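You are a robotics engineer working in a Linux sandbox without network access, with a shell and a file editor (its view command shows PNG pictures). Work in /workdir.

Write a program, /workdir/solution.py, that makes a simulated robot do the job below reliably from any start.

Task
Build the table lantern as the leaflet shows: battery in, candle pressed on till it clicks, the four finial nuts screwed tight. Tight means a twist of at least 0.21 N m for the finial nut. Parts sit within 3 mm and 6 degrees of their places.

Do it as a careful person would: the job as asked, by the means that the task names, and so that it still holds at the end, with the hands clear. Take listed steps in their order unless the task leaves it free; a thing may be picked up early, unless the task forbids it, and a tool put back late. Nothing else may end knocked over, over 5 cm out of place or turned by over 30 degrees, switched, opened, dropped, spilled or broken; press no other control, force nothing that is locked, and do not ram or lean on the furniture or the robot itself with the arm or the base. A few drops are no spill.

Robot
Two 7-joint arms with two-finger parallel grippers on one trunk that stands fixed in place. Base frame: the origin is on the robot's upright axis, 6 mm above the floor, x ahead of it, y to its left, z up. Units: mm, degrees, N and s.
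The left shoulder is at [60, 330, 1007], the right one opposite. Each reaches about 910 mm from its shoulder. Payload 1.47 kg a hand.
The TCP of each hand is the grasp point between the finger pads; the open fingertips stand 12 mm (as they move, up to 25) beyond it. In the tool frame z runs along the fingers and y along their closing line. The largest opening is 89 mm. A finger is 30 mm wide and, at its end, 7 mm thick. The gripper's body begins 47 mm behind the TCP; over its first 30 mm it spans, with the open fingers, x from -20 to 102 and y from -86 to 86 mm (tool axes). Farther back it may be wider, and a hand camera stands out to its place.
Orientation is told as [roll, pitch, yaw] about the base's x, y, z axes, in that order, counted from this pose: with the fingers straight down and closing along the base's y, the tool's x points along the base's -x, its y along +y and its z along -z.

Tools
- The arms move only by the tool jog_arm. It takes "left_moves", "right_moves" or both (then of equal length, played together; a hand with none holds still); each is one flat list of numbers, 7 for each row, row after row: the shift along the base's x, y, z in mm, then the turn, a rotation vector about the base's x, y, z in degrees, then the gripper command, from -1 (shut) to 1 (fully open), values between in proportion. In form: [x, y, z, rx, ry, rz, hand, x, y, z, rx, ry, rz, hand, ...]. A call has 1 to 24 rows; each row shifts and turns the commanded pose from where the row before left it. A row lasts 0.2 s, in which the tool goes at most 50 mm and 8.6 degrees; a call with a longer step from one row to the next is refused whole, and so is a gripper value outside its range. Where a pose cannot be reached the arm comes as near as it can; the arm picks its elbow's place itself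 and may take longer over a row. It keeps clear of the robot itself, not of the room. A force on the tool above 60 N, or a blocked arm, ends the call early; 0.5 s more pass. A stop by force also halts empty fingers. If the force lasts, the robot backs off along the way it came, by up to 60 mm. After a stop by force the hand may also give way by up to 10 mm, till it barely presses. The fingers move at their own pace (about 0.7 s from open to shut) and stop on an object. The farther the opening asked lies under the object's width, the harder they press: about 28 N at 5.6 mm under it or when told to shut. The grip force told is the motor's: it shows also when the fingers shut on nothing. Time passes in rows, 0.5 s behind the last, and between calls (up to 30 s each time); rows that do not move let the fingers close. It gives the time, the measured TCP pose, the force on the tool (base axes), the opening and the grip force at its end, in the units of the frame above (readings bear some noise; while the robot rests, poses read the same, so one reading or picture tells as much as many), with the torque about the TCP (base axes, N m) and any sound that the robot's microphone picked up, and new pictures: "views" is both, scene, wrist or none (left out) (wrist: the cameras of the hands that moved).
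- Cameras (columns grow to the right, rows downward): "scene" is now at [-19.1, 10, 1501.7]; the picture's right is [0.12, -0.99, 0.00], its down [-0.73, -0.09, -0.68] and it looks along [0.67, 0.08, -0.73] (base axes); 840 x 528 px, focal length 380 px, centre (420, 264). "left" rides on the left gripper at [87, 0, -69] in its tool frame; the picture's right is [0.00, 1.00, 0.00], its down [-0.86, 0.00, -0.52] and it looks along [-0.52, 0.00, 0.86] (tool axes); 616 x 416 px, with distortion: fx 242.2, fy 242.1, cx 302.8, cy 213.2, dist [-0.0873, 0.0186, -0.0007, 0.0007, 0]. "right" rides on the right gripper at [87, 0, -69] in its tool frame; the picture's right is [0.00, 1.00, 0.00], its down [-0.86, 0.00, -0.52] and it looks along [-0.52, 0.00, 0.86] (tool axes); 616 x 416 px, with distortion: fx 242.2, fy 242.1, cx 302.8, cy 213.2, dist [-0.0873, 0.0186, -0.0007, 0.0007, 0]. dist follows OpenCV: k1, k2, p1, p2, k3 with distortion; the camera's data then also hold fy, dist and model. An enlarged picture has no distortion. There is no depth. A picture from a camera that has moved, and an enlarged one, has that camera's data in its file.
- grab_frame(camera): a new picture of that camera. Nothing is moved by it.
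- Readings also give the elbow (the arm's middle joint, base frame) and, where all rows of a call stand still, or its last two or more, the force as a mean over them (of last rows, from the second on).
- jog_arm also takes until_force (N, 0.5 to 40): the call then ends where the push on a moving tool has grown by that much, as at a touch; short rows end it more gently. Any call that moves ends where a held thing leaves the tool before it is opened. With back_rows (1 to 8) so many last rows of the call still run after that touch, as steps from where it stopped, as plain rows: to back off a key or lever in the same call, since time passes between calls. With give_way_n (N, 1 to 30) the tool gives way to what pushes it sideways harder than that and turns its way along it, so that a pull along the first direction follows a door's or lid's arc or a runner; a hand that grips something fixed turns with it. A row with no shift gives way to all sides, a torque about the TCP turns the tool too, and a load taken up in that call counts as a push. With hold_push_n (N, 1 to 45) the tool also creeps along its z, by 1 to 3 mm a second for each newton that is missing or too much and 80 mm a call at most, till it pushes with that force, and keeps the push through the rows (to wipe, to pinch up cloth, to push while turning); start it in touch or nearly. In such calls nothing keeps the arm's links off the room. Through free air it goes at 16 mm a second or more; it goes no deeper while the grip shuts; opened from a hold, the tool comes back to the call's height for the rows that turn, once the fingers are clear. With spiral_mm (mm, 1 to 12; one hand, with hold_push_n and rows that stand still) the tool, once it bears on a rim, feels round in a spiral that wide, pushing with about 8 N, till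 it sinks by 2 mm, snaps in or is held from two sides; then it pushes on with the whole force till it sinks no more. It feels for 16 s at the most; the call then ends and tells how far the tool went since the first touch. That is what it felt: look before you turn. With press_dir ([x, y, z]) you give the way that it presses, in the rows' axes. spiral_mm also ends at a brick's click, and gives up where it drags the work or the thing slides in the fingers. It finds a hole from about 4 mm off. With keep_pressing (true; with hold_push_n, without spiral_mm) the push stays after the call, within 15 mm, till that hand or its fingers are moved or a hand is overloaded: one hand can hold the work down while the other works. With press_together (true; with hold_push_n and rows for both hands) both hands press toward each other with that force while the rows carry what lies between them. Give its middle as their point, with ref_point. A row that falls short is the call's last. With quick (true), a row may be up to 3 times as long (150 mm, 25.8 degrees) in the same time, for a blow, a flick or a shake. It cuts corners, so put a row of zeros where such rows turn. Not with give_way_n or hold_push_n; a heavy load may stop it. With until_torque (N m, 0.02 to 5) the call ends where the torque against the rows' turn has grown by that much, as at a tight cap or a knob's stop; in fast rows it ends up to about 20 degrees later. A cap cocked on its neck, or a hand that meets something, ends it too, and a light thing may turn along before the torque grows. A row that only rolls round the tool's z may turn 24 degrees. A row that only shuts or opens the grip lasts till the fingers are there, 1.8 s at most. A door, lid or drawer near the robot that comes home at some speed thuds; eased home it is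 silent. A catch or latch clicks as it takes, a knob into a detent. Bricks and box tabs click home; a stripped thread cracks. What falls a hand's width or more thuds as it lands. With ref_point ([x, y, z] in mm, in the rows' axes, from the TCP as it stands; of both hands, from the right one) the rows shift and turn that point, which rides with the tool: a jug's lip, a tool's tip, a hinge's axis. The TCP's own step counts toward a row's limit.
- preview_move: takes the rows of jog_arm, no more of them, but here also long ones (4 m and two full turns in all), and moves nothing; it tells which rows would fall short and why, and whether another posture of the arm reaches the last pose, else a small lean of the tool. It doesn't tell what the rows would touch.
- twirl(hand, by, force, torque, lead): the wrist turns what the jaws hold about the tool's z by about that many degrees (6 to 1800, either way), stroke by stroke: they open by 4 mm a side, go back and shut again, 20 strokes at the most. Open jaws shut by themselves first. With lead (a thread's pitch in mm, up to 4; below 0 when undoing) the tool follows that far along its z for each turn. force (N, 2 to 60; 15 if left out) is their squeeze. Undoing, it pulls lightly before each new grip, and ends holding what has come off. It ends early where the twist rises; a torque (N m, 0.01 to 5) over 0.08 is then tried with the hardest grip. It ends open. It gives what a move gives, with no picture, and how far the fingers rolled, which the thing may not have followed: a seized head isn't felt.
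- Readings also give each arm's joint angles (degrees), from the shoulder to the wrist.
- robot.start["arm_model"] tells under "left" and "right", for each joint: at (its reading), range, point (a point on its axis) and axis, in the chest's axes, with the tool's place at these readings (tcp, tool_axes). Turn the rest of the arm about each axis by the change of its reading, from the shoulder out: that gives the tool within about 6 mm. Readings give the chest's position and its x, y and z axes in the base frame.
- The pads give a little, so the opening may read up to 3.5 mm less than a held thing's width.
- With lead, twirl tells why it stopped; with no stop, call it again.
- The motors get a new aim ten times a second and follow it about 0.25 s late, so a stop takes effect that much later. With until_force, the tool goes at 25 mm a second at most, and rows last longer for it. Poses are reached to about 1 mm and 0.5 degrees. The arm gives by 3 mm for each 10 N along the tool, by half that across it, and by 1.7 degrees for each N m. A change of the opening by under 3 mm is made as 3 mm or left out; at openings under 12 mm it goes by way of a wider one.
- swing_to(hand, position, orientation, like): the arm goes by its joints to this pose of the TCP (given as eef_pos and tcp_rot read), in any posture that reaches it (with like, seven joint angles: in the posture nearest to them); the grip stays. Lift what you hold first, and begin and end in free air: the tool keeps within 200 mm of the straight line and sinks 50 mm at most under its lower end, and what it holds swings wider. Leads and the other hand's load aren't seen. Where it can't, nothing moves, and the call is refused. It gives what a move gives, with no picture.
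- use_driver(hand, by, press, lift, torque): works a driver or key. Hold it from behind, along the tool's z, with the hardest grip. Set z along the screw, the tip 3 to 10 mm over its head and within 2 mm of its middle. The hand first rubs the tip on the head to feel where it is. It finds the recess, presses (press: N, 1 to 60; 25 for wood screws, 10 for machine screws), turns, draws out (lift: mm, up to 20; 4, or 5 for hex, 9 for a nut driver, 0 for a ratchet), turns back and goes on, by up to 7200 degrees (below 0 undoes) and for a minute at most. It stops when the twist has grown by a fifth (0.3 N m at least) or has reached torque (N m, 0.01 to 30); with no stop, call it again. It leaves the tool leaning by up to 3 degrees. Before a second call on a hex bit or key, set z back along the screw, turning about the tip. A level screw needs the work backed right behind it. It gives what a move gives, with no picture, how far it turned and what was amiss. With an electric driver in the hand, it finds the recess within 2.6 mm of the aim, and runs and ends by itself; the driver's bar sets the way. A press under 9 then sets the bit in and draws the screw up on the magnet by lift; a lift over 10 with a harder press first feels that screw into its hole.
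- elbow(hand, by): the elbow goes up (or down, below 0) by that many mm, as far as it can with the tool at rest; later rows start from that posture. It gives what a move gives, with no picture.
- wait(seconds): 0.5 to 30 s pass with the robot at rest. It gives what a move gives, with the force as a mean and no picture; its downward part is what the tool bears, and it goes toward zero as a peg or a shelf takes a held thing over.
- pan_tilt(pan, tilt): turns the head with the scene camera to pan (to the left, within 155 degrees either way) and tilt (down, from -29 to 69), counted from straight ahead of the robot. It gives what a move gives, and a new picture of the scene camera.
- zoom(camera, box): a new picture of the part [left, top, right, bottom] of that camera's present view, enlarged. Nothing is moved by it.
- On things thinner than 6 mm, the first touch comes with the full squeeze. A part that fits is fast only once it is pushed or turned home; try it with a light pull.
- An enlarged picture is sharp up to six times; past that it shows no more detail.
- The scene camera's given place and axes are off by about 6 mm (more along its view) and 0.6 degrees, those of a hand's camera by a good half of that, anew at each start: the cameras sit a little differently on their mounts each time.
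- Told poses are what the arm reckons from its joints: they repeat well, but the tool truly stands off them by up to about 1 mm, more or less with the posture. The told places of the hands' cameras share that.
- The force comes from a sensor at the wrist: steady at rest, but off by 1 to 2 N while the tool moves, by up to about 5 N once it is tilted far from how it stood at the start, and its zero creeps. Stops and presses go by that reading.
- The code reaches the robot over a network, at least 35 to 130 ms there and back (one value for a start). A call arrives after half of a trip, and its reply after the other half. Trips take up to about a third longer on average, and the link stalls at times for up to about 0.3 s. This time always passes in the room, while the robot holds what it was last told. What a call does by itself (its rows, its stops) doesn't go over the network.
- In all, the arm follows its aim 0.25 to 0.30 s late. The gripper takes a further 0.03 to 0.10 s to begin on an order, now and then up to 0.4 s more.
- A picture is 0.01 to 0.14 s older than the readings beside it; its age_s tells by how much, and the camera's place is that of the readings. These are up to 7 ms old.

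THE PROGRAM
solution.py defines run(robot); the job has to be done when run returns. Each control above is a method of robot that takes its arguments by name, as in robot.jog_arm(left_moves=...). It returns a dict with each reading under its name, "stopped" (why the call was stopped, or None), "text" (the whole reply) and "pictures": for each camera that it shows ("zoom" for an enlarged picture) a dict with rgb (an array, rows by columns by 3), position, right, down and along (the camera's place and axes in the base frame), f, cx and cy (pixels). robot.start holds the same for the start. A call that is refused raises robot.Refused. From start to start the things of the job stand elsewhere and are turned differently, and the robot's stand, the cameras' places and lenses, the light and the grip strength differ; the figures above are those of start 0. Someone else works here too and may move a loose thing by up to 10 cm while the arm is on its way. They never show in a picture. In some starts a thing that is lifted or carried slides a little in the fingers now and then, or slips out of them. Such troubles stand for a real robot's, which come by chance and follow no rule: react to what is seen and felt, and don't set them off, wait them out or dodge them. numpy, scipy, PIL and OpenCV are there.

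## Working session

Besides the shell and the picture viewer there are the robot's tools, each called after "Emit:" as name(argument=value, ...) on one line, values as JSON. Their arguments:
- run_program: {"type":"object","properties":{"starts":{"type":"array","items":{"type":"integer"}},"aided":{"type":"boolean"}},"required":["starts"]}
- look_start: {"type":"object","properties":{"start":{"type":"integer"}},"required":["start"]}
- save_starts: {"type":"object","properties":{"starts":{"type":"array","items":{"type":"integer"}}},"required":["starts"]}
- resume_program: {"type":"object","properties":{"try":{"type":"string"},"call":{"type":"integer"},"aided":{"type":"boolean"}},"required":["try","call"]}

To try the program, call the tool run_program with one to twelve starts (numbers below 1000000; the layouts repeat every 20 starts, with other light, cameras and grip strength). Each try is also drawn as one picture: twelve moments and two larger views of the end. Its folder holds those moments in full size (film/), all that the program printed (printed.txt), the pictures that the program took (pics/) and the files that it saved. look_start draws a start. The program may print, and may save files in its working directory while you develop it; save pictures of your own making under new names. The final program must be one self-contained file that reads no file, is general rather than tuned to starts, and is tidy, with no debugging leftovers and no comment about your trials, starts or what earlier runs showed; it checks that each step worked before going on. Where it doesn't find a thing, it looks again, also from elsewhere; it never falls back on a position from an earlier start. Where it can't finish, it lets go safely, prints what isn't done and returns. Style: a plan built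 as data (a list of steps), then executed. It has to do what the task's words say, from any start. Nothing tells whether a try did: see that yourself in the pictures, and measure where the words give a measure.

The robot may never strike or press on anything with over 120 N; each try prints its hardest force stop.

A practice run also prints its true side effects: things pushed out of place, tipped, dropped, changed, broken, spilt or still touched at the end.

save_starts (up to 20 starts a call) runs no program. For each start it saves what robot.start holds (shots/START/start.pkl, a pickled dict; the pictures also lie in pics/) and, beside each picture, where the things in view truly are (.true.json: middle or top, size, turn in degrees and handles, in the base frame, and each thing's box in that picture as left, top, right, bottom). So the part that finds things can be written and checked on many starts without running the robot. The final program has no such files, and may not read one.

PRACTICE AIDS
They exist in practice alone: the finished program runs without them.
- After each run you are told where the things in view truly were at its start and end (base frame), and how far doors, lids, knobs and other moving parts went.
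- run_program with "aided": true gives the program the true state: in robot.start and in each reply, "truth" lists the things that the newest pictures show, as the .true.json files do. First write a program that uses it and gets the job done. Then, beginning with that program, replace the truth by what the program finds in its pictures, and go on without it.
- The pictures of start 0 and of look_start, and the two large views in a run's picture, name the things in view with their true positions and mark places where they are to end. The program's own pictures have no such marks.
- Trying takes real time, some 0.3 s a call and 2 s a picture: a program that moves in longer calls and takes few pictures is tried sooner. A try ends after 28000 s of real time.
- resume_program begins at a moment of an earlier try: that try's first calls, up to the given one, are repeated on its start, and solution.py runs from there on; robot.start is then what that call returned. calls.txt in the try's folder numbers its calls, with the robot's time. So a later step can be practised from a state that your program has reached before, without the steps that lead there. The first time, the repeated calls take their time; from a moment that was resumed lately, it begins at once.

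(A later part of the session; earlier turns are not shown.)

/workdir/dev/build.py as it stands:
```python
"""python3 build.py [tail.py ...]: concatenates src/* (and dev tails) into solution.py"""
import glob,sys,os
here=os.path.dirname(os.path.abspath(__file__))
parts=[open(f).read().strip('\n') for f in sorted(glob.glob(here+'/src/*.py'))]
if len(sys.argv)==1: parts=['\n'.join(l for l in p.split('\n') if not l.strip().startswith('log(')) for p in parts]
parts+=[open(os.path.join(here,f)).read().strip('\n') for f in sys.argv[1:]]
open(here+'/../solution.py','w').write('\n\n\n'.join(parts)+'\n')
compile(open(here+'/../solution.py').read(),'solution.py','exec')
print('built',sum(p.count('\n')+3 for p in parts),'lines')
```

View /workdir/runs/058_start37/film.png

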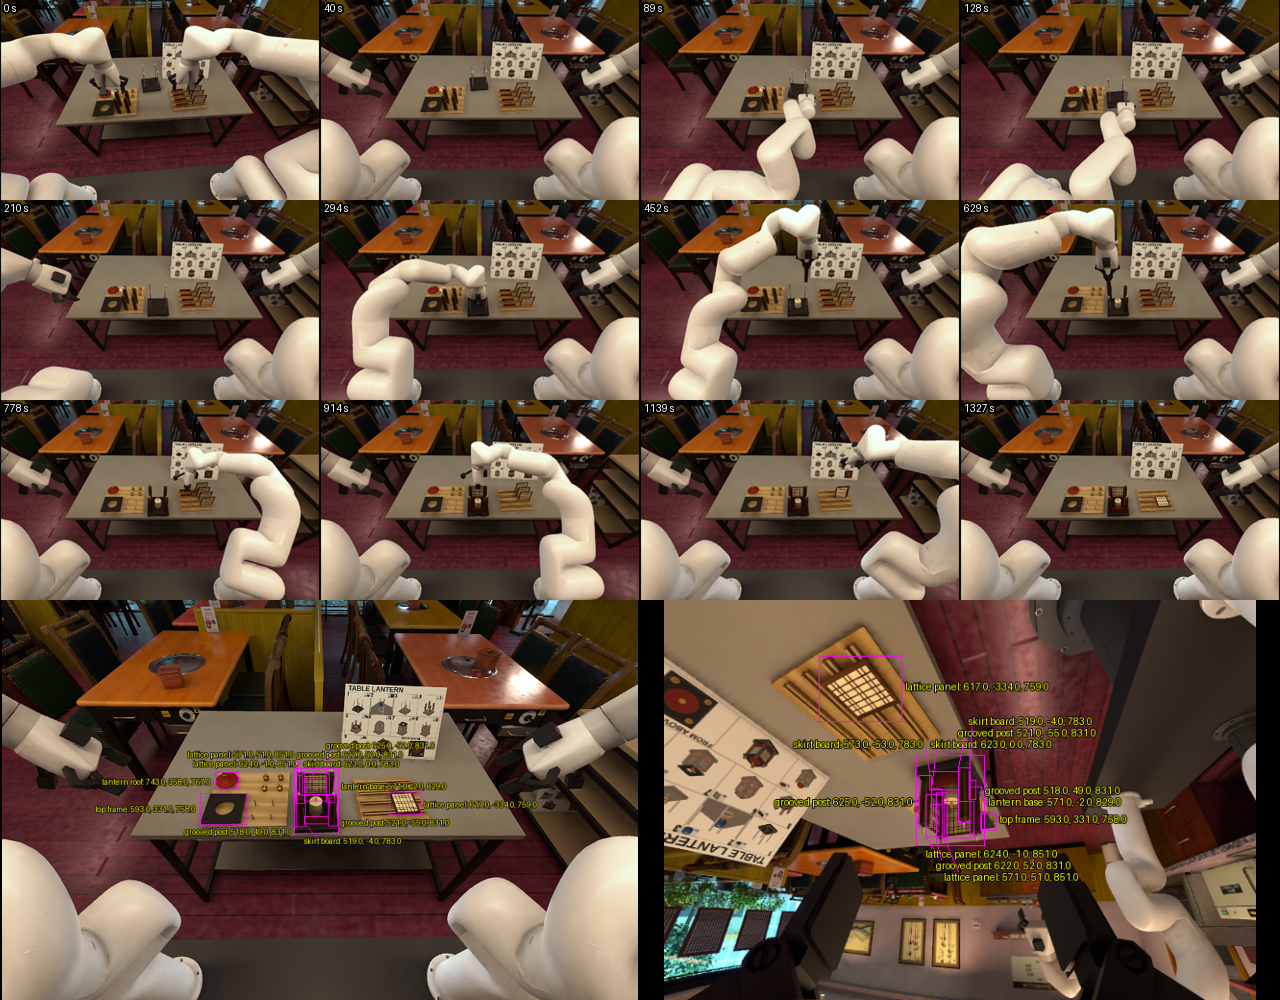

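```bash
cd /workdir/dev; cp ../solution.py sol_058.py; cp -r src src_v5; python3 build.py t_dev.py
```

```text
built 2506 lines
```

Emit:
run_program(starts=[33,34,36,37])

```text
start 33: the program ran to its end; ended at 2517 s after 1452 calls; force stops 0; side effects: none; picture: runs/059_start33/film.png
truly, at the start (base frame, mm): lantern base middle [750.0, 76.0, 842.0], turned -82.0 degrees; lantern battery middle [771.0, 353.0, 769.0], turned -82.0 degrees; grooved post middle [624.0, 286.0, 828.0], turned -82.0 degrees; skirt board middle [603.0, -174.0, 776.0], turned -96.0 degrees; lattice panel middle [590.0, -297.0, 808.0], turned -96.0 degrees; grooved post middle [633.0, 222.0, 828.0], turned -82.0 degrees; skirt board middle [652.0, -179.0, 776.0], turned -96.0 degrees; lattice panel middle [640.0, -303.0, 808.0], turned -96.0 degrees; grooved post middle [559.0, 277.0, 828.0], turned -82.0 degrees; skirt board middle [702.0, -184.0, 776.0], turned -96.0 degrees; lattice panel middle [689.0, -308.0, 808.0], turned -96.0 degrees; grooved post middle [569.0, 213.0, 828.0], turned -82.0 degrees; skirt board middle [752.0, -190.0, 776.0], turned -96.0 degrees; lattice panel middle [739.0, -313.0, 808.0], turned -96.0 degrees; top frame middle [588.0, 390.0, 771.0], turned -82.0 degrees; lantern roof middle [733.0, 436.0, 780.0], turned -82.0 degrees
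truly, at the end (base frame, mm): lantern base middle [576.0, 43.0, 842.0], turned -89.0 degrees; grooved post middle [523.0, 93.0, 844.0], turned -89.0 degrees; grooved post middle [525.0, -11.0, 844.0], turned -88.0 degrees; skirt board middle [576.0, 94.0, 796.0], turned -179.0 degrees; lattice panel middle [524.0, 41.0, 864.0], turned -89.0 degrees; grooved post middle [627.0, 95.0, 844.0], turned -89.0 degrees; skirt board middle [578.0, -9.0, 796.0], turned -178.0 degrees; grooved post middle [629.0, -8.0, 844.0], turned -90.0 degrees; skirt board middle [524.0, 41.0, 796.0], turned -89.0 degrees; lattice panel middle [577.0, -9.0, 864.0], turned -178.0 degrees; top frame middle [577.0, 42.0, 919.0], turned -89.0 degrees; lantern roof middle [576.0, 42.0, 938.0], turned -119.0 degrees; finial nut middle [627.0, 96.0, 939.0], turned -126.0 degrees; finial nut middle [630.0, -8.0, 939.0], turned -94.0 degrees; finial nut middle [523.0, 93.0, 939.0], turned -126.0 degrees; finial nut middle [526.0, -11.0, 939.0], turned -95.0 degrees
skirt board 4: the skirt board has slipped out of the fingers
lattice panel 2: the lattice panel has slipped out of the fingers
The lantern is built.

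start 34: the program ran to its end; ended at 2689 s after 1492 calls; force stops 0; side effects: none; picture: runs/059_start34/film.png
truly, at the start (base frame, mm): lantern base middle [781.0, 46.0, 839.0], turned -85.0 degrees; grooved post middle [615.0, 300.0, 825.0], turned -90.0 degrees; skirt board middle [572.0, -169.0, 773.0], turned -84.0 degrees; lattice panel middle [585.0, -292.0, 804.0], turned -84.0 degrees; grooved post middle [615.0, 235.0, 825.0], turned -90.0 degrees; skirt board middle [622.0, -164.0, 773.0], turned -84.0 degrees; lattice panel middle [635.0, -287.0, 804.0], turned -84.0 degrees; grooved post middle [550.0, 300.0, 825.0], turned -90.0 degrees; skirt board middle [672.0, -158.0, 773.0], turned -84.0 degrees; lattice panel middle [685.0, -282.0, 804.0], turned -84.0 degrees; grooved post middle [550.0, 235.0, 825.0], turned -90.0 degrees; skirt board middle [722.0, -153.0, 773.0], turned -84.0 degrees; lattice panel middle [734.0, -276.0, 804.0], turned -84.0 degrees; top frame middle [596.0, 408.0, 768.0], turned -90.0 degrees; lantern roof middle [746.0, 431.0, 777.0], turned -90.0 degrees; electric candle middle [706.0, 345.0, 794.0], turned -90.0 degrees
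truly, at the end (base frame, mm): lantern base middle [576.0, 48.0, 839.0], turned -89.0 degrees; grooved post middle [523.0, 100.0, 841.0], turned -89.0 degrees; skirt board middle [628.0, 49.0, 793.0], turned 91.0 degrees; lattice panel middle [525.0, 48.0, 860.0], turned -89.0 degrees; grooved post middle [525.0, -4.0, 841.0], turned -89.0 degrees; skirt board middle [575.0, 100.0, 793.0], turned 1.0 degrees; lattice panel middle [628.0, 50.0, 860.0], turned 91.0 degrees; grooved post middle [627.0, 102.0, 841.0], turned -90.0 degrees; skirt board middle [577.0, -3.0, 793.0], turned -179.0 degrees; lattice panel middle [575.0, 101.0, 860.0], turned 1.0 degrees; grooved post middle [629.0, -2.0, 841.0], turned -89.0 degrees; skirt board middle [524.0, 48.0, 793.0], turned -89.0 degrees; lattice panel middle [577.0, -4.0, 860.0], turned 1.0 degrees; top frame middle [576.0, 48.0, 916.0], turned -89.0 degrees; lantern roof middle [577.0, 48.0, 935.0], turned -123.0 degrees; electric candle middle [576.0, 48.0, 814.0], turned -94.0 degrees
lattice panel 1: the lattice panel has slipped out of the fingers
lattice panel 3: the lattice panel does not go in
finial nut 4 tight: the finial nut has slipped out of the fingers
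finial nut 4 tight: the finial nut met something on its way down
finial nut 4 tight: swing_to was refused: it found no way there; nothing moved
finial nut 4 tight: swing_to was refused: it found no way there; nothing moved
finial nut 4 tight: swing_to was refused: it found no way there; nothing moved
finial nut 4 tight: swing_to was refused: it found no way there; nothing moved
finial nut 4 tight: swing_to was refused: it found no way there; nothing moved
The lantern is built.

start 36: the program ran to its end; ended at 2535 s after 1428 calls; force stops 0; side effects: none; picture: runs/059_start36/film.png
truly, at the start (base frame, mm): lantern base middle [818.0, 124.0, 835.0], turned -70.0 degrees; lantern battery middle [748.0, 396.0, 761.0], turned -82.0 degrees; grooved post middle [601.0, 330.0, 821.0], turned -82.0 degrees; skirt board middle [614.0, -118.0, 769.0], turned -88.0 degrees; lattice panel middle [618.0, -242.0, 800.0], turned -88.0 degrees; grooved post middle [610.0, 265.0, 821.0], turned -82.0 degrees; skirt board middle [664.0, -116.0, 769.0], turned -88.0 degrees; lattice panel middle [668.0, -240.0, 800.0], turned -88.0 degrees; grooved post middle [536.0, 320.0, 821.0], turned -82.0 degrees; skirt board middle [714.0, -115.0, 769.0], turned -88.0 degrees; lattice panel middle [718.0, -239.0, 800.0], turned -88.0 degrees; grooved post middle [546.0, 256.0, 821.0], turned -82.0 degrees; skirt board middle [764.0, -113.0, 769.0], turned -88.0 degrees; lattice panel middle [768.0, -237.0, 800.0], turned -88.0 degrees; top frame middle [566.0, 434.0, 764.0], turned -82.0 degrees; lantern roof middle [711.0, 479.0, 773.0], turned -82.0 degrees
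truly, at the end (base frame, mm): lantern base middle [619.0, 14.0, 835.0], turned -91.0 degrees; lantern battery middle [619.0, 14.0, 782.0], turned -97.0 degrees; grooved post middle [567.0, -37.0, 837.0], turned -90.0 degrees; skirt board middle [671.0, 14.0, 789.0], turned -91.0 degrees; lattice panel middle [671.0, 14.0, 856.0], turned -91.0 degrees; grooved post middle [672.0, 66.0, 837.0], turned -90.0 degrees; skirt board middle [620.0, 66.0, 789.0], turned 180.0 degrees; lattice panel middle [620.0, 65.0, 856.0], turned 180.0 degrees; grooved post middle [568.0, 67.0, 837.0], turned 178.0 degrees; skirt board middle [619.0, -38.0, 789.0], turned -1.0 degrees; lattice panel middle [619.0, -38.0, 856.0], turned 179.0 degrees; grooved post middle [671.0, -39.0, 837.0], turned -89.0 degrees; skirt board middle [567.0, 14.0, 789.0], turned 90.0 degrees; lattice panel middle [568.0, 15.0, 856.0], turned -91.0 degrees; top frame middle [620.0, 14.0, 912.0], turned -91.0 degrees; lantern roof middle [619.0, 14.0, 931.0], turned -128.0 degrees
post 2: the post has slipped out of the fingers
top frame: the top frame has slipped out of the fingers
finial nut 3 tight: the finial nut has slipped out of the fingers
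finial nut 4 tight: the finial nut met something on its way down
finial nut 4 tight: the finial nut has slipped out of the fingers
finial nut 4 tight: the finial nut met something on its way down
finial nut 4 tight: the finial nut met something on its way down
roof: the roof has slipped out of the fingers
The lantern is built.

start 37: the program ran to its end; ended at 2177 s after 1197 calls; force stops 0; side effects: none; picture: runs/059_start37/film.png
truly, at the start (base frame, mm): lantern base middle [826.0, -8.0, 829.0], turned -84.0 degrees; lantern battery middle [770.0, 271.0, 756.0], turned -89.0 degrees; grooved post middle [615.0, 223.0, 815.0], turned -89.0 degrees; skirt board middle [575.0, -228.0, 763.0], turned -87.0 degrees; lattice panel middle [582.0, -351.0, 795.0], turned -87.0 degrees; grooved post middle [617.0, 158.0, 815.0], turned -89.0 degrees; skirt board middle [625.0, -225.0, 763.0], turned -87.0 degrees; lattice panel middle [632.0, -348.0, 795.0], turned -87.0 degrees; grooved post middle [550.0, 222.0, 815.0], turned -89.0 degrees; skirt board middle [675.0, -221.0, 763.0], turned -87.0 degrees; lattice panel middle [682.0, -345.0, 795.0], turned -87.0 degrees; grooved post middle [552.0, 157.0, 815.0], turned -89.0 degrees; skirt board middle [725.0, -218.0, 763.0], turned -87.0 degrees; lattice panel middle [732.0, -342.0, 795.0], turned -87.0 degrees; top frame middle [593.0, 331.0, 758.0], turned -89.0 degrees; lantern roof middle [743.0, 358.0, 767.0], turned -89.0 degrees
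truly, at the end (base frame, mm): lantern base middle [577.0, 1.0, 829.0], turned -87.0 degrees; lantern battery middle [577.0, 2.0, 776.0], turned -95.0 degrees; grooved post middle [523.0, 51.0, 831.0], turned -87.0 degrees; skirt board middle [630.0, 3.0, 783.0], turned -87.0 degrees; lattice panel middle [629.0, 3.0, 851.0], turned 92.0 degrees; grooved post middle [528.0, -53.0, 831.0], turned -87.0 degrees; skirt board middle [576.0, 53.0, 783.0], turned -177.0 degrees; lattice panel middle [575.0, 53.0, 851.0], turned 3.0 degrees; grooved post middle [627.0, 55.0, 831.0], turned -87.0 degrees; skirt board middle [580.0, -51.0, 783.0], turned -177.0 degrees; lattice panel middle [580.0, -51.0, 851.0], turned 3.0 degrees; grooved post middle [632.0, -48.0, 831.0], turned -88.0 degrees; skirt board middle [526.0, -2.0, 783.0], turned -87.0 degrees; lattice panel middle [525.0, -1.0, 851.0], turned 93.0 degrees; top frame middle [578.0, 0.0, 906.0], turned -87.0 degrees; lantern roof middle [577.0, 1.0, 925.0], turned -118.0 degrees
finial nut 4 tight: the finial nut has slipped out of the fingers
The lantern is built.
```

```bash
cd /workdir/dev; cat src/40_robot.py
```

```text
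# ---------------------------------------------------------------- the robot: hands and cameras

MARGIN = 8.0        # mm of stretch that an arm always keeps in hand
ROLL_LIMIT = 155.0
TILT_LIMIT = 100.0
TRUNK = 220.0       # the wrists stay at least this far ahead
OPEN = 89.0
POSTURE = [-27, -15, 0, 110, 0, 85, 0]


class Setback(Exception):
    """Something did not work; the step may be tried again."""


class Impasse(Exception):
    """The job cannot go on."""


class Link:
    """The robot's controls, keeping the newest readings and what was heard."""

    def __init__(self, robot):
        self.robot, self.reading, self.sounds = robot, dict(robot.start), []

    def __call__(self, control, **arguments):
        try:
            reply = getattr(self.robot, control)(**arguments)
        except self.robot.Refused as refusal:
            raise Setback(f"{control} was refused: {refusal}") from refusal
        self.reading.update(reply)
        self.sounds += [str(reply["heard"])] if reply.get("heard") else []
        return reply


def fingertips(opening):
    """How far the fingertips stand beyond the TCP."""
    return np.sqrt(55 ** 2 - (opening / 2 - 8.6) ** 2) - 30


@lru_cache
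def hand_shape(opening, with_camera=True):
    shape, tip, half = Shape(5), fingertips(opening), opening / 2
    for side in (-1, 1):
        shape.block(32, 7, tip - 9, tip, 0, side * (half + 3.5)).block(32, 13.5, tip - 41, tip - 9, 0, side * (half + 6.75))
        shape.block(28, 24, -47, tip - 39, 0, side * (half + 14)).block(28, 30, -70, -35, 0, side * (40 + 0.36 * opening))
    shape.block(50, 104, -90, -47).block(63, 104, -125, -90).block(76, 104, -160, -125).block(26, 28, -122, -84, -43)
    shape.lathe([(50, -300, 1), (50, -160, 1)])
    if with_camera:
        shape.block(34, 28, -100, -67, 94).block(30, 16, -116, -90, 70).block(30, 16, -133, -107, 45)
    return shape


FOREARM = Shape(10).lathe([(55, -50, 1), (55, 300, 1)])


def pointing(yaw, lean=0.0):
    """The tool pointing down with its camera toward yaw, the fingers leaning that way by lean."""
    return turn(z=yaw) @ turn(y=-lean) @ DOWN


def lean_of(pose):
    """The rotation vector that tips a tool from straight down to this pose's direction."""
    axis = np.cross(-UP, pose[:3, 2])
    return axis / max(norm(axis), 1e-9) * tilt_of(pose @ DOWN)


class Hand:
    def __init__(self, link, side):
        self.link, self.side = link, side
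        model = link.reading["arm_model"][side]
        joints, axis = np.array(model["point"]), np.array(model["tool_axes"][2])
        self.shoulder = joints[0] + link.reading["chest position"]
        self.length = norm(joints[3] - joints[0]) + norm(joints[5] - joints[3])
        self.wrist_back = (model["tcp"] - joints[5]) @ axis
        self.wrist_aside = norm(np.cross(model["tcp"] - joints[5], axis))
        outside = np.sign(self.shoulder[1])
        self.parking = shift(*self.shoulder + (350, outside * 100, 90)) @ pointing(outside * 110, -33)
        self.outstretched = shift(*self.shoulder + (590, outside * 170, 190)) @ pointing(outside * 195, -80)
        self.camera = Camera(link, side, self)
        self.asked, self.tare = OPEN, np.zeros(3)
        self.load, self.hold = None, None
        self.failures = []      # poses at which this hand has had no luck

    @property
    def pose(self):
        pose = shift(*self.link.reading[self.side + "_eef_pos"])
        pose[:3, :3] = Rotation.from_euler("xyz", self.link.reading[self.side + "_tcp_rot"], degrees=True).as_matrix()
        return pose @ turn(y=180)

    @property
    def opening(self):
        return self.link.reading[self.side + "_grip_width"]

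    @property
    def force(self):
        return np.array(self.link.reading[self.side + "_contact_force"])

    @property
    def torque(self):
        return np.array(self.link.reading[self.side + "_wrist_torque"])

    def body(self, pose=None, opening=None, with_camera=True):
        shape = hand_shape(int(round(self.opening if opening is None else opening)), with_camera)
        return Body(shape, self.pose if pose is None else pose)

    def forearm(self, pose):
        """About where the wrist and the forearm are at this pose of the tool."""
        aside = np.cross(pose[:3, 2], carry(turn(z=self.outward(pose[:3, 3])), (0, 1, 0)))
        wrist = carry(pose, (0, 0, -self.wrist_back)) - self.wrist_aside * aside
        way = self.shoulder - wrist + np.sqrt(max(self.length ** 2 - norm(self.shoulder - wrist) ** 2, 0)) * UP
        return Body(FOREARM, upright(*wrist, heading(way)) @ turn(y=np.degrees(np.arccos(way[2] / norm(way)))))

    def outward(self, place):
        return heading(np.asarray(place)[:2] - self.shoulder[:2])

    def slack(self, pose):
        """How much farther the arm could stretch at this pose."""
        wrist = (pose[:3, 3] - self.shoulder) @ pose[:3, :3] - (0, 0, self.wrist_back)
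        return self.length - np.hypot(wrist[2], norm(wrist[:2]) - self.wrist_aside)

    def roll(self, pose):
        """About the last joint's angle: 0 where the camera stands on the side away from the shoulder."""
        return wrap(yaw_of(turn(*-lean_of(pose)) @ pose) - self.outward(pose[:3, 3]))

    def reaches(self, pose):
        """Whether the arm can take this pose. The more the tool leans, the less it can roll."""
        tilt = tilt_of(pose @ DOWN)
        if tilt > TILT_LIMIT or self.slack(pose) < MARGIN or carry(pose, (0, 0, -self.wrist_back))[0] < TRUNK:
            return False
        roll, sideways = self.roll(pose), carry(turn(z=-self.outward(pose[:3, 3])), lean_of(pose))[0]
        return (abs(roll) <= ROLL_LIMIT - 1.3 * max(tilt - 30, 0) and abs(roll + sideways) <= ROLL_LIMIT + 10
                and all(norm(step_between(pose, failure) * (1, 1, 0.2, 1, 1, 1)) > 8 for failure in self.failures))

    def eased(self, pose, pivot):
        """The pose, leaning outward about pivot (tool frame) as far as the arm needs to reach it."""
        point = carry(pose, pivot)
        axis = carry(turn(z=self.outward(point)), (0, -1, 0))
        for _ in range(60):
            if self.slack(pose) >= MARGIN - 1:
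                break
            pose = shift(*point) @ turn(*axis) @ shift(*-point) @ pose
        return pose

    def jog(self, steps, **options):
        """Plays the steps as rows; returns why they were cut short, or None."""
        grip = 2 * self.asked / OPEN - 1
        for first in range(0, len(steps), 24):
            rows = [float(value) for step in steps[first:first + 24] for value in (*step, grip)]
            reply = self.link("jog_arm", **{self.side + "_moves": rows}, **options)
            if self.load is not None:
                self.load.pose = self.pose @ self.hold
                if self.opening < 1.2 or "left the tool" in str(reply["stopped"]):
                    part, self.load = self.load, None
                    raise Setback(f"the {part.kind.name} has slipped out of the fingers")
            if reply["stopped"] or "out of reach" in reply["text"]:
                return reply["stopped"] or "out of reach"
        return None

    def follow(self, poses, pace=45.0, **options):
        """Goes through the poses, by at most pace mm a row."""
        steps = []
        for start, end in zip([self.pose, *poses], poses):
            step = step_between(start, end)
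            count = max(1, int(np.ceil(max(norm(step[:3]) / pace, norm(step[3:]) / 8.4))))
            steps += [step / count] * count
        return self.jog(steps, **options)

    def move(self, offset, pace=45.0, **options):
        return self.follow([shift(*offset) @ self.pose], pace, **options)

    def settle(self, goal, point=(0, 0, 0), tolerance=0.3):
        """Nudges the tool till point (tool frame) stands where the goal puts it.

        The joints move in steps of about a millimetre at the tool, so tiny tilts are tried to land between them."""
        self.jog([np.zeros(6)])
        for attempt in range(8):
            miss = carry(goal, point) - carry(self.pose, point)
            if norm(miss) > 8:
                raise Setback(f"the {self.side} hand does not get to its place")
            if norm(miss[:2]) < tolerance * (1 + attempt / 12) and abs(miss[2]) < 0.9:
                break
            tilt = carry(turn(z=137 * attempt), (0.12, 0, 0)) * (attempt > 1)
            self.jog([np.r_[0.6 * miss, tilt], np.zeros(6)])

    def relax(self):
        """Gives way to what pushes the tool sideways."""
        for _ in range(4):
            push = (self.force - self.tare) * (1, 1, 0)
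            if norm(push) < 1.3:
                break
            self.jog([np.r_[0.25 * push * min(1, 5 / norm(push)), 0, 0, 0], np.zeros(6)])

    def press(self, force, done=lambda: False):
        """Presses straight down, a little harder each time, till it is done or has reached the force; then eases off."""
        for _ in range(30):
            push = self.force - self.tare
            if done() or push[2] > force or norm(self.force) > 54:
                break
            self.jog([np.r_[0.25 * push[:2], -1.2 if push[2] > 40 else -2, 0, 0, 0], np.zeros(6)])
        log("pressed", self.force - self.tare, self.link.sounds)
        for _ in range(4):
            push = self.force - self.tare
            if push[2] > 3:
                self.jog([np.r_[push * (0.2, 0.2, 0.25), 0, 0, 0], np.zeros(6)])

    def grip(self, opening):
        if opening != self.asked:
            self.asked = opening
            self.jog([np.zeros(6)])

    def let_go(self):
        part, self.load = self.load, None
        self.grip(part.kind.width_along(self.hold[1, :3]) + part.kind.play)

    def rise(self, height, **options):
        """Goes straight up to this height, leaning outward where the arm is too short."""
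        top = shift(z=max(height - self.pose[2, 3], 5)) @ self.pose
        pivot = np.zeros(3) if self.load is None else self.hold[:3, 3]
        return self.follow([self.eased(pose, pivot) for pose in stretch(self.pose, top, 20)], **options)

    def course(self, goal):
        """Poses on the straight way to the goal, rolling the way round that the wrist allows."""
        ends = [np.r_[pose[:3, 3], lean_of(pose), self.roll(pose)] for pose in (self.pose, goal)]
        span = ends[1] - ends[0]
        count = int(np.ceil(max(norm(span[:3]) / 40, (norm(span[3:6]) + abs(span[6])) / 7.5, 1)))
        return [shift(*row[:3]) @ turn(*row[3:6]) @ pointing(row[6] + self.outward(row[:3]))
                for row in np.linspace(*ends, count + 1)]

    def cross(self, goal, things, headroom=18.0):
        """Goes up, across and down to the goal, clear of the things, with what it holds; tells whether it got there."""
        course = self.course(goal)
        tops = [carry(thing.pose, thing.shape.skin[::3]) for thing in things if thing is not self.load]
        tops = np.concatenate(tops + [np.zeros((1, 3))])
        moving = self.body().shape.skin[::4]
        pivot = np.zeros(3)
        if self.load is not None:
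            moving, pivot = np.r_[moving, carry(self.hold, self.load.shape.skin[::3])], self.hold[:3, 3]
        floor = cKDTree(tops[:, :2])
        height = -np.inf
        for pose in course:
            points = carry(pose, moving)
            pairs = cKDTree(points[:, :2]).sparse_distance_matrix(floor, 30, output_type="ndarray")
            if len(pairs):
                height = max(height, pose[2, 3] + (tops[pairs["j"], 2] - points[pairs["i"], 2]).max() + headroom)
        raised = [shift(z=max(0, height - pose[2, 3])) @ pose for pose in course]
        way = [*stretch(course[0], raised[0]), *raised[1:], *stretch(raised[-1], goal)]
        stopped = self.follow([self.eased(pose, pivot) for pose in way[:-1]] + [goal])
        if stopped not in (None, "out of reach"):
            raise Setback(f"the {self.side} hand was stopped on its way: {stopped}")
        return norm(step_between(self.pose, goal)) < 5

    def travel(self, goal, things, opening=None):
        """Goes to the goal; where a joint comes to its end, it unfolds the arm at the side and tries anew."""
        if opening not in (None, self.asked):
            lifts = (lift for lift in range(0, 200, 20) if self.body(shift(z=lift) @ self.pose, opening).gap(things, 15) == 15)
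            self.rise(self.pose[2, 3] + next(lifts, 200))
            self.grip(opening)
        if not self.cross(goal, things):
            self.cross(self.parking, things)
            self.park()
            if not self.cross(goal, things):
                self.failures.append(goal)
                raise Setback(f"the {self.side} hand does not get to its place")

    def swing(self, goal):
        angles = Rotation.from_matrix((goal @ turn(y=180))[:3, :3]).as_euler("xyz", degrees=True)
        self.link("swing_to", hand=self.side, position=goal[:3, 3].tolist(), orientation=angles.tolist(), like=POSTURE)

    def park(self):
        """Swings into the arm's usual posture at the side, from where its camera overlooks the table.

        A wrist that is bent the wrong way has to be straightened first."""
        try:
            self.swing(self.parking)
        except Setback:
            self.swing(self.outstretched)
            self.swing(self.parking)


def stretch(start, end, pace=40.0):
    """Poses on the straight way after start, up to end; none where the two are the same."""
    step = step_between(start, end)
    count = int(np.ceil(norm(step[:3]) / pace - 1e-6))
    return [stepped(start, step * (index + 1) / count) for index in range(count)]


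class Camera:
    def __init__(self, link, name, hand=None):
        self.link, self.name, self.hand = link, name, hand
        self.mount = Unknown(spread=(3, 3, 3, 0.35, 0.35, 0.35) if hand else (5, 5, 8, 0.6, 0.6, 0.6))
        self.note(link.reading["pictures"][name])

    def note(self, picture):
        self.focal, self.centre = picture["f"], np.array([picture["cx"], picture["cy"]])
        self.size = np.array(np.shape(picture["rgb"])[1::-1])
        self.bend = picture.get("dist", (0, 0))[:2]
        self.seat = inv(self.hand.pose) @ camera_pose(picture) if self.hand else camera_pose(picture)

    def parked(self):
        """This camera with a mount error of its own, which takes up how the parked arm stands off its told pose."""
        camera = copy.copy(self)
        camera.mount = Unknown(self.mount.pose, (1, 1, 1, 0.2, 0.2, 0.2))
        return camera

    def view(self, points, screens, margin):
        """An enlarged picture of the points, with margin mm around them."""
        pose = (self.hand.pose @ self.seat if self.hand else self.seat) @ self.mount.pose
        seen = carry(inv(pose), points)
        depth = np.maximum(seen[:, 2:], 30)
        flat = np.clip(np.r_[seen[:, :2] - margin, seen[:, :2] + margin] / np.r_[depth, depth], -1.3, 1.3)
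        square = (flat ** 2).sum(1, keepdims=True)
        pixels = self.centre + self.focal * flat * (1 + self.bend[0] * square + self.bend[1] * square ** 2)
        pixels = np.clip(pixels, 0, self.size)
        half = self.size / 2 * np.clip((np.ptp(pixels, axis=0) / self.size).max(), 1 / 6, 0.9)
        middle = np.clip((pixels.min(0) + pixels.max(0)) / 2, half, self.size - half)
        reply = self.link("zoom", camera=self.name, box=np.r_[middle - half, middle + half].tolist())
        return View(reply["pictures"]["zoom"], self.mount, screens)
```

```bash
cd /workdir/dev; cat src/70_seat.py
```

```text
# ---------------------------------------------------------------- taking, carrying and putting down

LOOPS = (1.0, 1.5, 2.0, 2.5, 3.0)   # radii with which a blocked part feels for its way


def take(job, way):
    """Picks the part up."""
    part, kind, hand = way.part, way.part.kind, job.use(way.hand)
    near = approach(part.straightened @ way.take @ inv(way.hold))
    bottom, top = np.sort(part.corners[:, 2])[[0, -1]] - carry(near, hand.body(near, way.gape).shape.skin)[:, 2].min()
    hand.travel(hand.eased(shift(z=max(top + 22, bottom + 85)) @ near, way.hold[:3, 3]), job.things(), way.gape)
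    sight_loose(job, part)
    pose = part.straightened @ way.take
    tool = pose @ inv(way.hold)
    near = shift(*kind.height * (part.pose - part.straightened)[:3, 2]) @ approach(tool)
    if not hand.follow([hand.eased(shift(z=top + 6) @ near, way.hold[:3, 3]), near, *stretch(near, tool)], 5, until_force=5):
        hand.settle(tool, tolerance=0.5)
    arrived = norm(step_between(hand.pose, tool)) < 3
    if arrived:
        hand.grip(0)
    if not way.width - 4 < hand.opening < way.width + 2:
        hand.failures.append(tool)
        hand.grip(way.gape)
        hand.follow([approach(hand.pose)], 10)
        job.lose(part)
        raise Setback(f"the fingers {'did not close on' if arrived else 'met something beside'} the {kind.name}")
    job.loose.remove(part)
    job.way, hand.load, hand.hold = way, part, inv(hand.pose) @ pose
    hand.hold[1, 3] = way.hold[1, 3]
    hand.move(14 * UP, 5)


def sight_hold(job, hand, views):
    """Measures how the part sits in the fingers; it may have slid down or swung between the pads."""
    part, pads = hand.load, hand.pose @ shift(z=17)
    part.pose = hand.pose @ hand.hold
    spread, pivot = np.array([2, 0.6, 2, 0.8, 2, 0.8 * (part.kind.fold > 0)]), carry(inv(part.pose), pads[:3, 3])
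    for drops, swings in (((0,), (0,)), ((-4, 0, 4, 8, 12), (-8, -4, 0, 4, 8))):
        starts = [shift(z=-drop) @ pads @ turn(y=swing) @ inv(pads) @ hand.pose @ hand.hold for drop in drops for swing in swings]
        part.pose = hand.pose @ hand.hold
        share = fit_best(views, part, starts, job.things(), spread, 2.5, pivot)
        if share > 0.7:
            break
    hand.hold = inv(hand.pose) @ part.pose
    part.expect(0.3 * spread, pivot)


def sight_lantern(job, views, others):
    """Fits the lantern, and the far cameras to it."""
    lantern = job.lantern
    lantern.pose = upright(*lantern.place[:2], job.table.place[2], yaw_of(lantern.pose))
    fit(views, [lantern.expect((1.5, 1.5, 0.6, 0, 0, 0.6))], others, slack=3)
    if support(views, lantern, others, least=0) < SEEN:
        raise Setback("the lantern is not where it was")
    for view in views:
        view.sag.expect(view.sag.spread / 4)


def sight_load(job, hand, seat, close):
    """Measures the held part and the lantern in the same pictures; from close by, only the mouth of the guide counts."""
    part, lantern = hand.load, job.lantern
    mouth = carry(seat @ shift(z=part.kind.gates[0]), part.shape.corners[::2])
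    views = job.views(np.r_[part.corners, carry(lantern.pose, mouth)], 14)
    sight_lantern(job, views, [part, *job.loose])
    sight_hold(job, hand, views)
    if close:
        near = Body(lantern.shape.between(mouth.min(0) - 20, mouth.max(0) + 20), lantern.pose, (1, 1, 0.6, 0, 0, 0.3))
        for view in views[1:]:
            view.sag.expect(FAR_SAG)
        fit(views, [part, near], job.loose, slack=1.2)
        lantern.pose, hand.hold = near.pose, inv(hand.pose) @ part.pose


def tool_over(hand, target, height):
    """The tool's pose that holds its load this high over the target."""
    return hand.eased(shift(z=height) @ target @ inv(hand.hold), hand.hold[:3, 3])


def aim(hand, target, height):
    goal = tool_over(hand, target, height)
    if hand.follow([goal], 4, until_force=5):
        raise Setback(f"the {hand.load.kind.name} met something on its way down")
    hand.settle(goal, hand.hold[:3, 3])
    hand.tare = hand.force
    log("aimed", to_vector(inv(target) @ hand.load.pose))


def bring_over(job, way, seat):
    """Sets the held part exactly over the mouth of its guide."""
    hand, lantern, gate = way.hand, job.lantern, way.part.kind.gates[0]
    clear, put = lantern.shape.corners[-1, 2] + 20 - seat[2, 3], None
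    while put is None or not np.allclose(put, way.put):
        put = way.put
        hand.travel(tool_over(hand, lantern.pose @ seat @ put, clear), job.things())
        sight_load(job, hand, seat @ put, close=False)
        if way.part.shape.apart(way.hold, hand.hold) > 3:
            way.hold = hand.hold
            plan_put(job, way, seat)
    descent = [tool_over(hand, lantern.pose @ seat @ put, height) for height in np.linspace(clear, gate + 14, 5)]
    if hand.follow(descent, 5, until_force=5):
        raise Setback(f"the {way.part.kind.name} met something on its way down")
    sight_load(job, hand, seat @ put, close=True)
    aim(hand, lantern.pose @ seat @ put, gate + 3)


def wriggle(hand, radius, guided):
    """Presses lightly and leads the held part's foot round a small loop; a guided part is swayed about the grip."""
    start, foot = hand.pose, hand.load.place
    size = norm(hand.load.shape.corners[-1, :2])
    poses = []
    for index in range(11):
        offset = carry(turn(z=45 * index + 100 * radius), (radius * (0 < index < 10), 0, 0))
        twist = min(30 * radius / size, 2.5) * np.sin(0.4 * np.pi * index) * (hand.load.kind.fold > 0)
        sway = np.degrees(np.cross(offset, UP) / (start[2, 3] - foot[2])) if guided else np.zeros(3)
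        poses.append(stepped(start, np.r_[offset * (not guided) - 2 * UP, sway + twist * UP]))
    hand.follow(poses)


def lower(hand, target, gates, goal, enough):
    """Lowers the held part toward the goal's height over the target, slowly at each gate.

    Where it is blocked above the height that is enough, it feels for its way. Returns the height that it got to."""
    part, blocked_at, tries = hand.load, np.inf, 0
    while True:
        hand.relax()
        height, steps = part.place[2] - target[2, 3], []
        while height > goal or not steps:
            pace = 1 if any(-2 < height - gate < 8 for gate in (*gates, 0)) else min(5, max(1, height - goal))
            steps.append(np.r_[0, 0, -pace, 0, 0, 0])
            height -= pace
        hand.jog(steps, until_force=3.5)
        height = part.place[2] - target[2, 3]
        log("lower", goal, to_vector(inv(target) @ part.pose), hand.force - hand.tare)
        if height < enough:
            return height
        blocked_at, tries = height, 0 if height < blocked_at - 2 else tries + 1
        if tries == len(LOOPS):
            raise Setback(f"the {part.kind.name} does not go in")
        hand.relax()
        wriggle(hand, LOOPS[tries], guided=part.kind is POST and height < 60)


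def put_down(job, seat):
    """Puts the held part on a free spot, from which it can be taken anew for this seat."""
    way, hand, part = job.way, job.way.hand, job.way.part
    rest = plan_rest(job, way, free_spots(job, part, True), seat) or plan_rest(job, way, free_spots(job, part, False), seat)
    if rest is None:
        raise Setback(f"there is no room to put the {part.kind.name} down")
    spot, pose = rest
    gate = 10 * (part.kind.store == "rack")
    hand.travel(tool_over(hand, pose, gate + 25), job.things())
    sight_hold(job, hand, job.views(part.corners))
    aim(hand, pose, gate + 4)
    lower(hand, pose, (gate,), goal=-5, enough=5)
    hand.let_go()
    part.pose = spot
    job.loose.insert(0, part)
    job.way = None


def make_room(job, parts):
    """Pushes one of the parts, none of which can be gripped where it is."""
    for part in sorted(parts, key=lambda part: part.stands):
        push = Pusher(job, part).first_push()
        if push:
            return shove(job, part, push)
    job.lose(parts[0])
    raise Setback(f"the {parts[0].kind.name} lies where it cannot be gripped")


def fetch(job, kind, seat):
    """Gets a part of this kind into a grip in which it can be seated. One that lies by the lantern comes first."""
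    for _ in range(24):
        if job.way is None:
            parts = [part for part in job.loose if part.kind is kind]
            parts = [part for part in parts if part.gap([job.lantern]) < 15] or parts
            way = choose_way(job, parts, seat)
            if way is None:
                make_room(job, parts)
            else:
                log("way", way.hand.side, to_vector(way.hold), "direct" * (way.put is not None))
                take(job, way)
        elif job.way.put is None:
            put_down(job, seat)
        else:
            return job.way
    raise Impasse(f"the {kind.name} cannot be gripped for its seat")


# ---------------------------------------------------------------- seating and fastening

TIGHT = 0.21        # N m
SNUG = 0.27         # N m, the twist aimed at
FIRM = 48.0         # N, enough for any push fit
SEATED = 2.0        # mm


def set_home(job, way, seat):
    """Guides the part down to its seat, or as far as the hand can follow it."""
    hand, kind = way.hand, way.part.kind
    if way.fall:
        lower(hand, job.lantern.pose @ seat, kind.gates, goal=way.fall, enough=kind.fall + 6)
    elif lower(hand, job.lantern.pose @ seat, kind.gates, goal=-6, enough=6) > SEATED:
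        sight_load(job, hand, seat, close=False)
        lower(hand, job.lantern.pose @ seat, kind.gates, goal=-6, enough=SEATED)


def set_on(job, way, seat):
    """Sets the part on what it is to be fastened to."""
    gates = way.part.kind.gates
    lower(way.hand, job.lantern.pose @ seat, gates, goal=gates[0] - 9, enough=gates[0] - 2)


def start_in(job, way, seat):
    """Starts the battery in its tight ring."""
    way.hand.move(-6 * UP, 1, until_force=3)
    way.hand.press(9)


def inspect(job, part, seat):
    """Looks how high a part that has been let go sits over its seat; it counts as lost if it is not there."""
    lantern, kind = job.lantern, part.kind
    if job.busy:
        job.busy.rise(lantern.place[2] + max(lantern.shape.corners[-1, 2], seat[2, 3] + kind.height + 8) + 42)
    starts = [lantern.pose @ seat @ shift(z=height) for height in np.arange(0, min(kind.gates[0], 70) + 2, 4)]
    last, part.pose = part.pose, starts[0]
    views = job.views(np.r_[part.corners, carry(starts[-1], part.shape.corners)], 25)
    sight_lantern(job, views, [part, *job.loose])
    if fit_best(views, part, starts, job.things(), (0.7, 0.7, 2, 1, 1, 1.5 * (kind.fold > 0)), 2) < CLEARLY_SEEN - 0.02:
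        part.pose, job.way = last, None
        job.lost.append(part)
        raise Setback(f"the {kind.name} is not on its seat")
    log("inspect", kind.name, to_vector(inv(lantern.pose @ seat) @ part.pose))
    return (inv(lantern.pose @ seat) @ part.pose)[2, 3]


def come_onto(job, part, seat, opening, tips):
    """Brings an upright hand over a placed part, with its fingertips so high above the part's underside."""
    hold = inv(shift(*part.kind.grips[0][:2], tips) @ DOWN @ shift(z=-fingertips(opening)))
    target = upright(*(job.lantern.pose @ seat)[:2, 3], part.place[2], yaw_of(job.lantern.pose @ seat))
    for hand in sorted(job.hands, key=lambda hand: hand is not job.busy):
        spin = best_of((merit(job, Way(part, hand, hold), target @ spin, 4), spin) for spin in part.kind.turns)
        if spin is not None:
            break
    else:
        raise Setback(f"no hand can get at the {part.kind.name}")
    clear = max(job.lantern.corners[-1, 2], part.corners[:, 2].max()) + 15 - target[2, 3] - tips
    job.use(hand).travel(hand.eased(shift(z=clear) @ target @ spin @ inv(hold), hold[:3, 3]), [*job.things(), part])
    hand.grip(max(opening, 30))
    height = inspect(job, part, seat)
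    tool = job.lantern.pose @ seat @ shift(z=height) @ spin @ inv(hold)
    hand.grip(opening)
    if hand.follow([hand.eased(shift(z=rise) @ tool, hold[:3, 3]) for rise in np.linspace(clear, 0, 5)], 5, until_force=5):
        raise Setback(f"the fingers met something above the {part.kind.name}")
    hand.settle(tool, hold[:3, 3], tolerance=0.5)
    hand.tare = hand.force
    return hand


def press_on_top(job, part, seat, opening, top, force, done=lambda: False):
    """Presses with the fingertips on the part, top mm above its underside."""
    hand = come_onto(job, part, seat, opening, top + 5)
    hand.move(-10 * UP, 1.5, until_force=4)
    hand.press(force, done)
    hand.move(8 * UP, 4)


def nudge(job, part, seat, height):
    """Helps a part down that has stuck short of its seat."""
    press_on_top(job, part, seat, 9 * (part.kind is POST), part.kind.height, 12)


def press_in(job, part, seat, height):
    press_on_top(job, part, seat, 0, 21, FIRM)


def click_on(job, part, seat, height):
    def clicked():
        return any(word in sound for sound in job.link.sounds for word in ("snap", "click"))
    if not clicked() or height > SEATED:
        press_on_top(job, part, seat, 20, 55, FIRM, clicked)
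    if not clicked():
        raise Setback("the candle does not click")


def turning(degrees, rows=1):
    return [np.r_[0, 0, 0, -degrees * UP]] * rows


def regrip_nut(hand):
    """Turns the open hand back and takes the hardest grip; returns the torque that it read before."""
    hand.grip(NUT.width + NUT.play)
    hand.jog(turning(min(hand.roll(hand.pose) - 50, 0) / 12, 12) + turning(0))
    idle = hand.torque[2]
    hand.grip(0)
    hand.relax()
    return idle


def tighten(job, hand):
    """Turns the nut on by small steps and returns the most twist that it has borne.

    It stops where the lantern turns along. Where the pads slip early, they hold better in a long brisk stroke."""
    idle, twists, yaw = regrip_nut(hand), [0.0], yaw_of(job.lantern.pose)
    for step in range(1, 13):
        hand.jog(turning(4) + turning(0, 2))
        twists.append(hand.torque[2] - idle)
        if step % 3 == 0:
            relocate(job, job.lantern, "lantern")
        if np.mean(twists[-2:]) >= SNUG or abs(wrap(yaw_of(job.lantern.pose) - yaw)) > 4:
            log("twists", np.array(twists))
            log("along", wrap(yaw_of(job.lantern.pose) - yaw))
            return max(twists)
    log("twists", np.array(twists))
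    log("along", wrap(yaw_of(job.lantern.pose) - yaw))
    for asked in (SNUG, TIGHT + 0.03, TIGHT + 0.01):
        regrip_nut(hand)
        if max(twists) < asked and "torque" in str(hand.jog(turning(8, 8), until_torque=asked)):
            twists.append(asked)
        hand.jog(turning(16, 6))
    log("stroke", max(twists))
    return max(twists)


def screw_tight(job, part, seat, height):
    """Runs the nut down its thread and tightens it."""
    hand = come_onto(job, part, seat, NUT.width + NUT.play, NUT.tips)
    for _ in range(4):
        if job.link("twirl", hand=hand.side, by=1800, force=20, torque=0.12, lead=1.0)["stopped"]:
            break
    twist = tighten(job, hand)
    hand.grip(NUT.width + NUT.play)
    relocate(job, job.lantern, "lantern")
    if twist < TIGHT:
        raise Setback(f"the nut bears only {twist:.2f} N m")


def mount(job, kind, index, insert, fasten):
    """Fetches a part, seats it, fastens it and checks it; after a setback it goes on from where the part is."""
    seat = kind.seats[index]
    way = fetch(job, kind, seat)
    part = way.part
    if way.hand.load is not None:
        bring_over(job, way, seat)
        job.link.sounds.clear()
        way.placed = True
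        insert(job, way, seat @ way.put)
        way.hand.let_go()
    height = inspect(job, part, seat)
    if fasten is not nudge or height > SEATED:
        fasten(job, part, seat, height)
        if inspect(job, part, seat) > SEATED:
            raise Setback(f"the {kind.name} does not sit down on its seat")
    job.lantern.shape = Shape().include(job.lantern.shape).include(kind.shape, seat)
    job.seated.append((kind, seat))
    job.way = None
```

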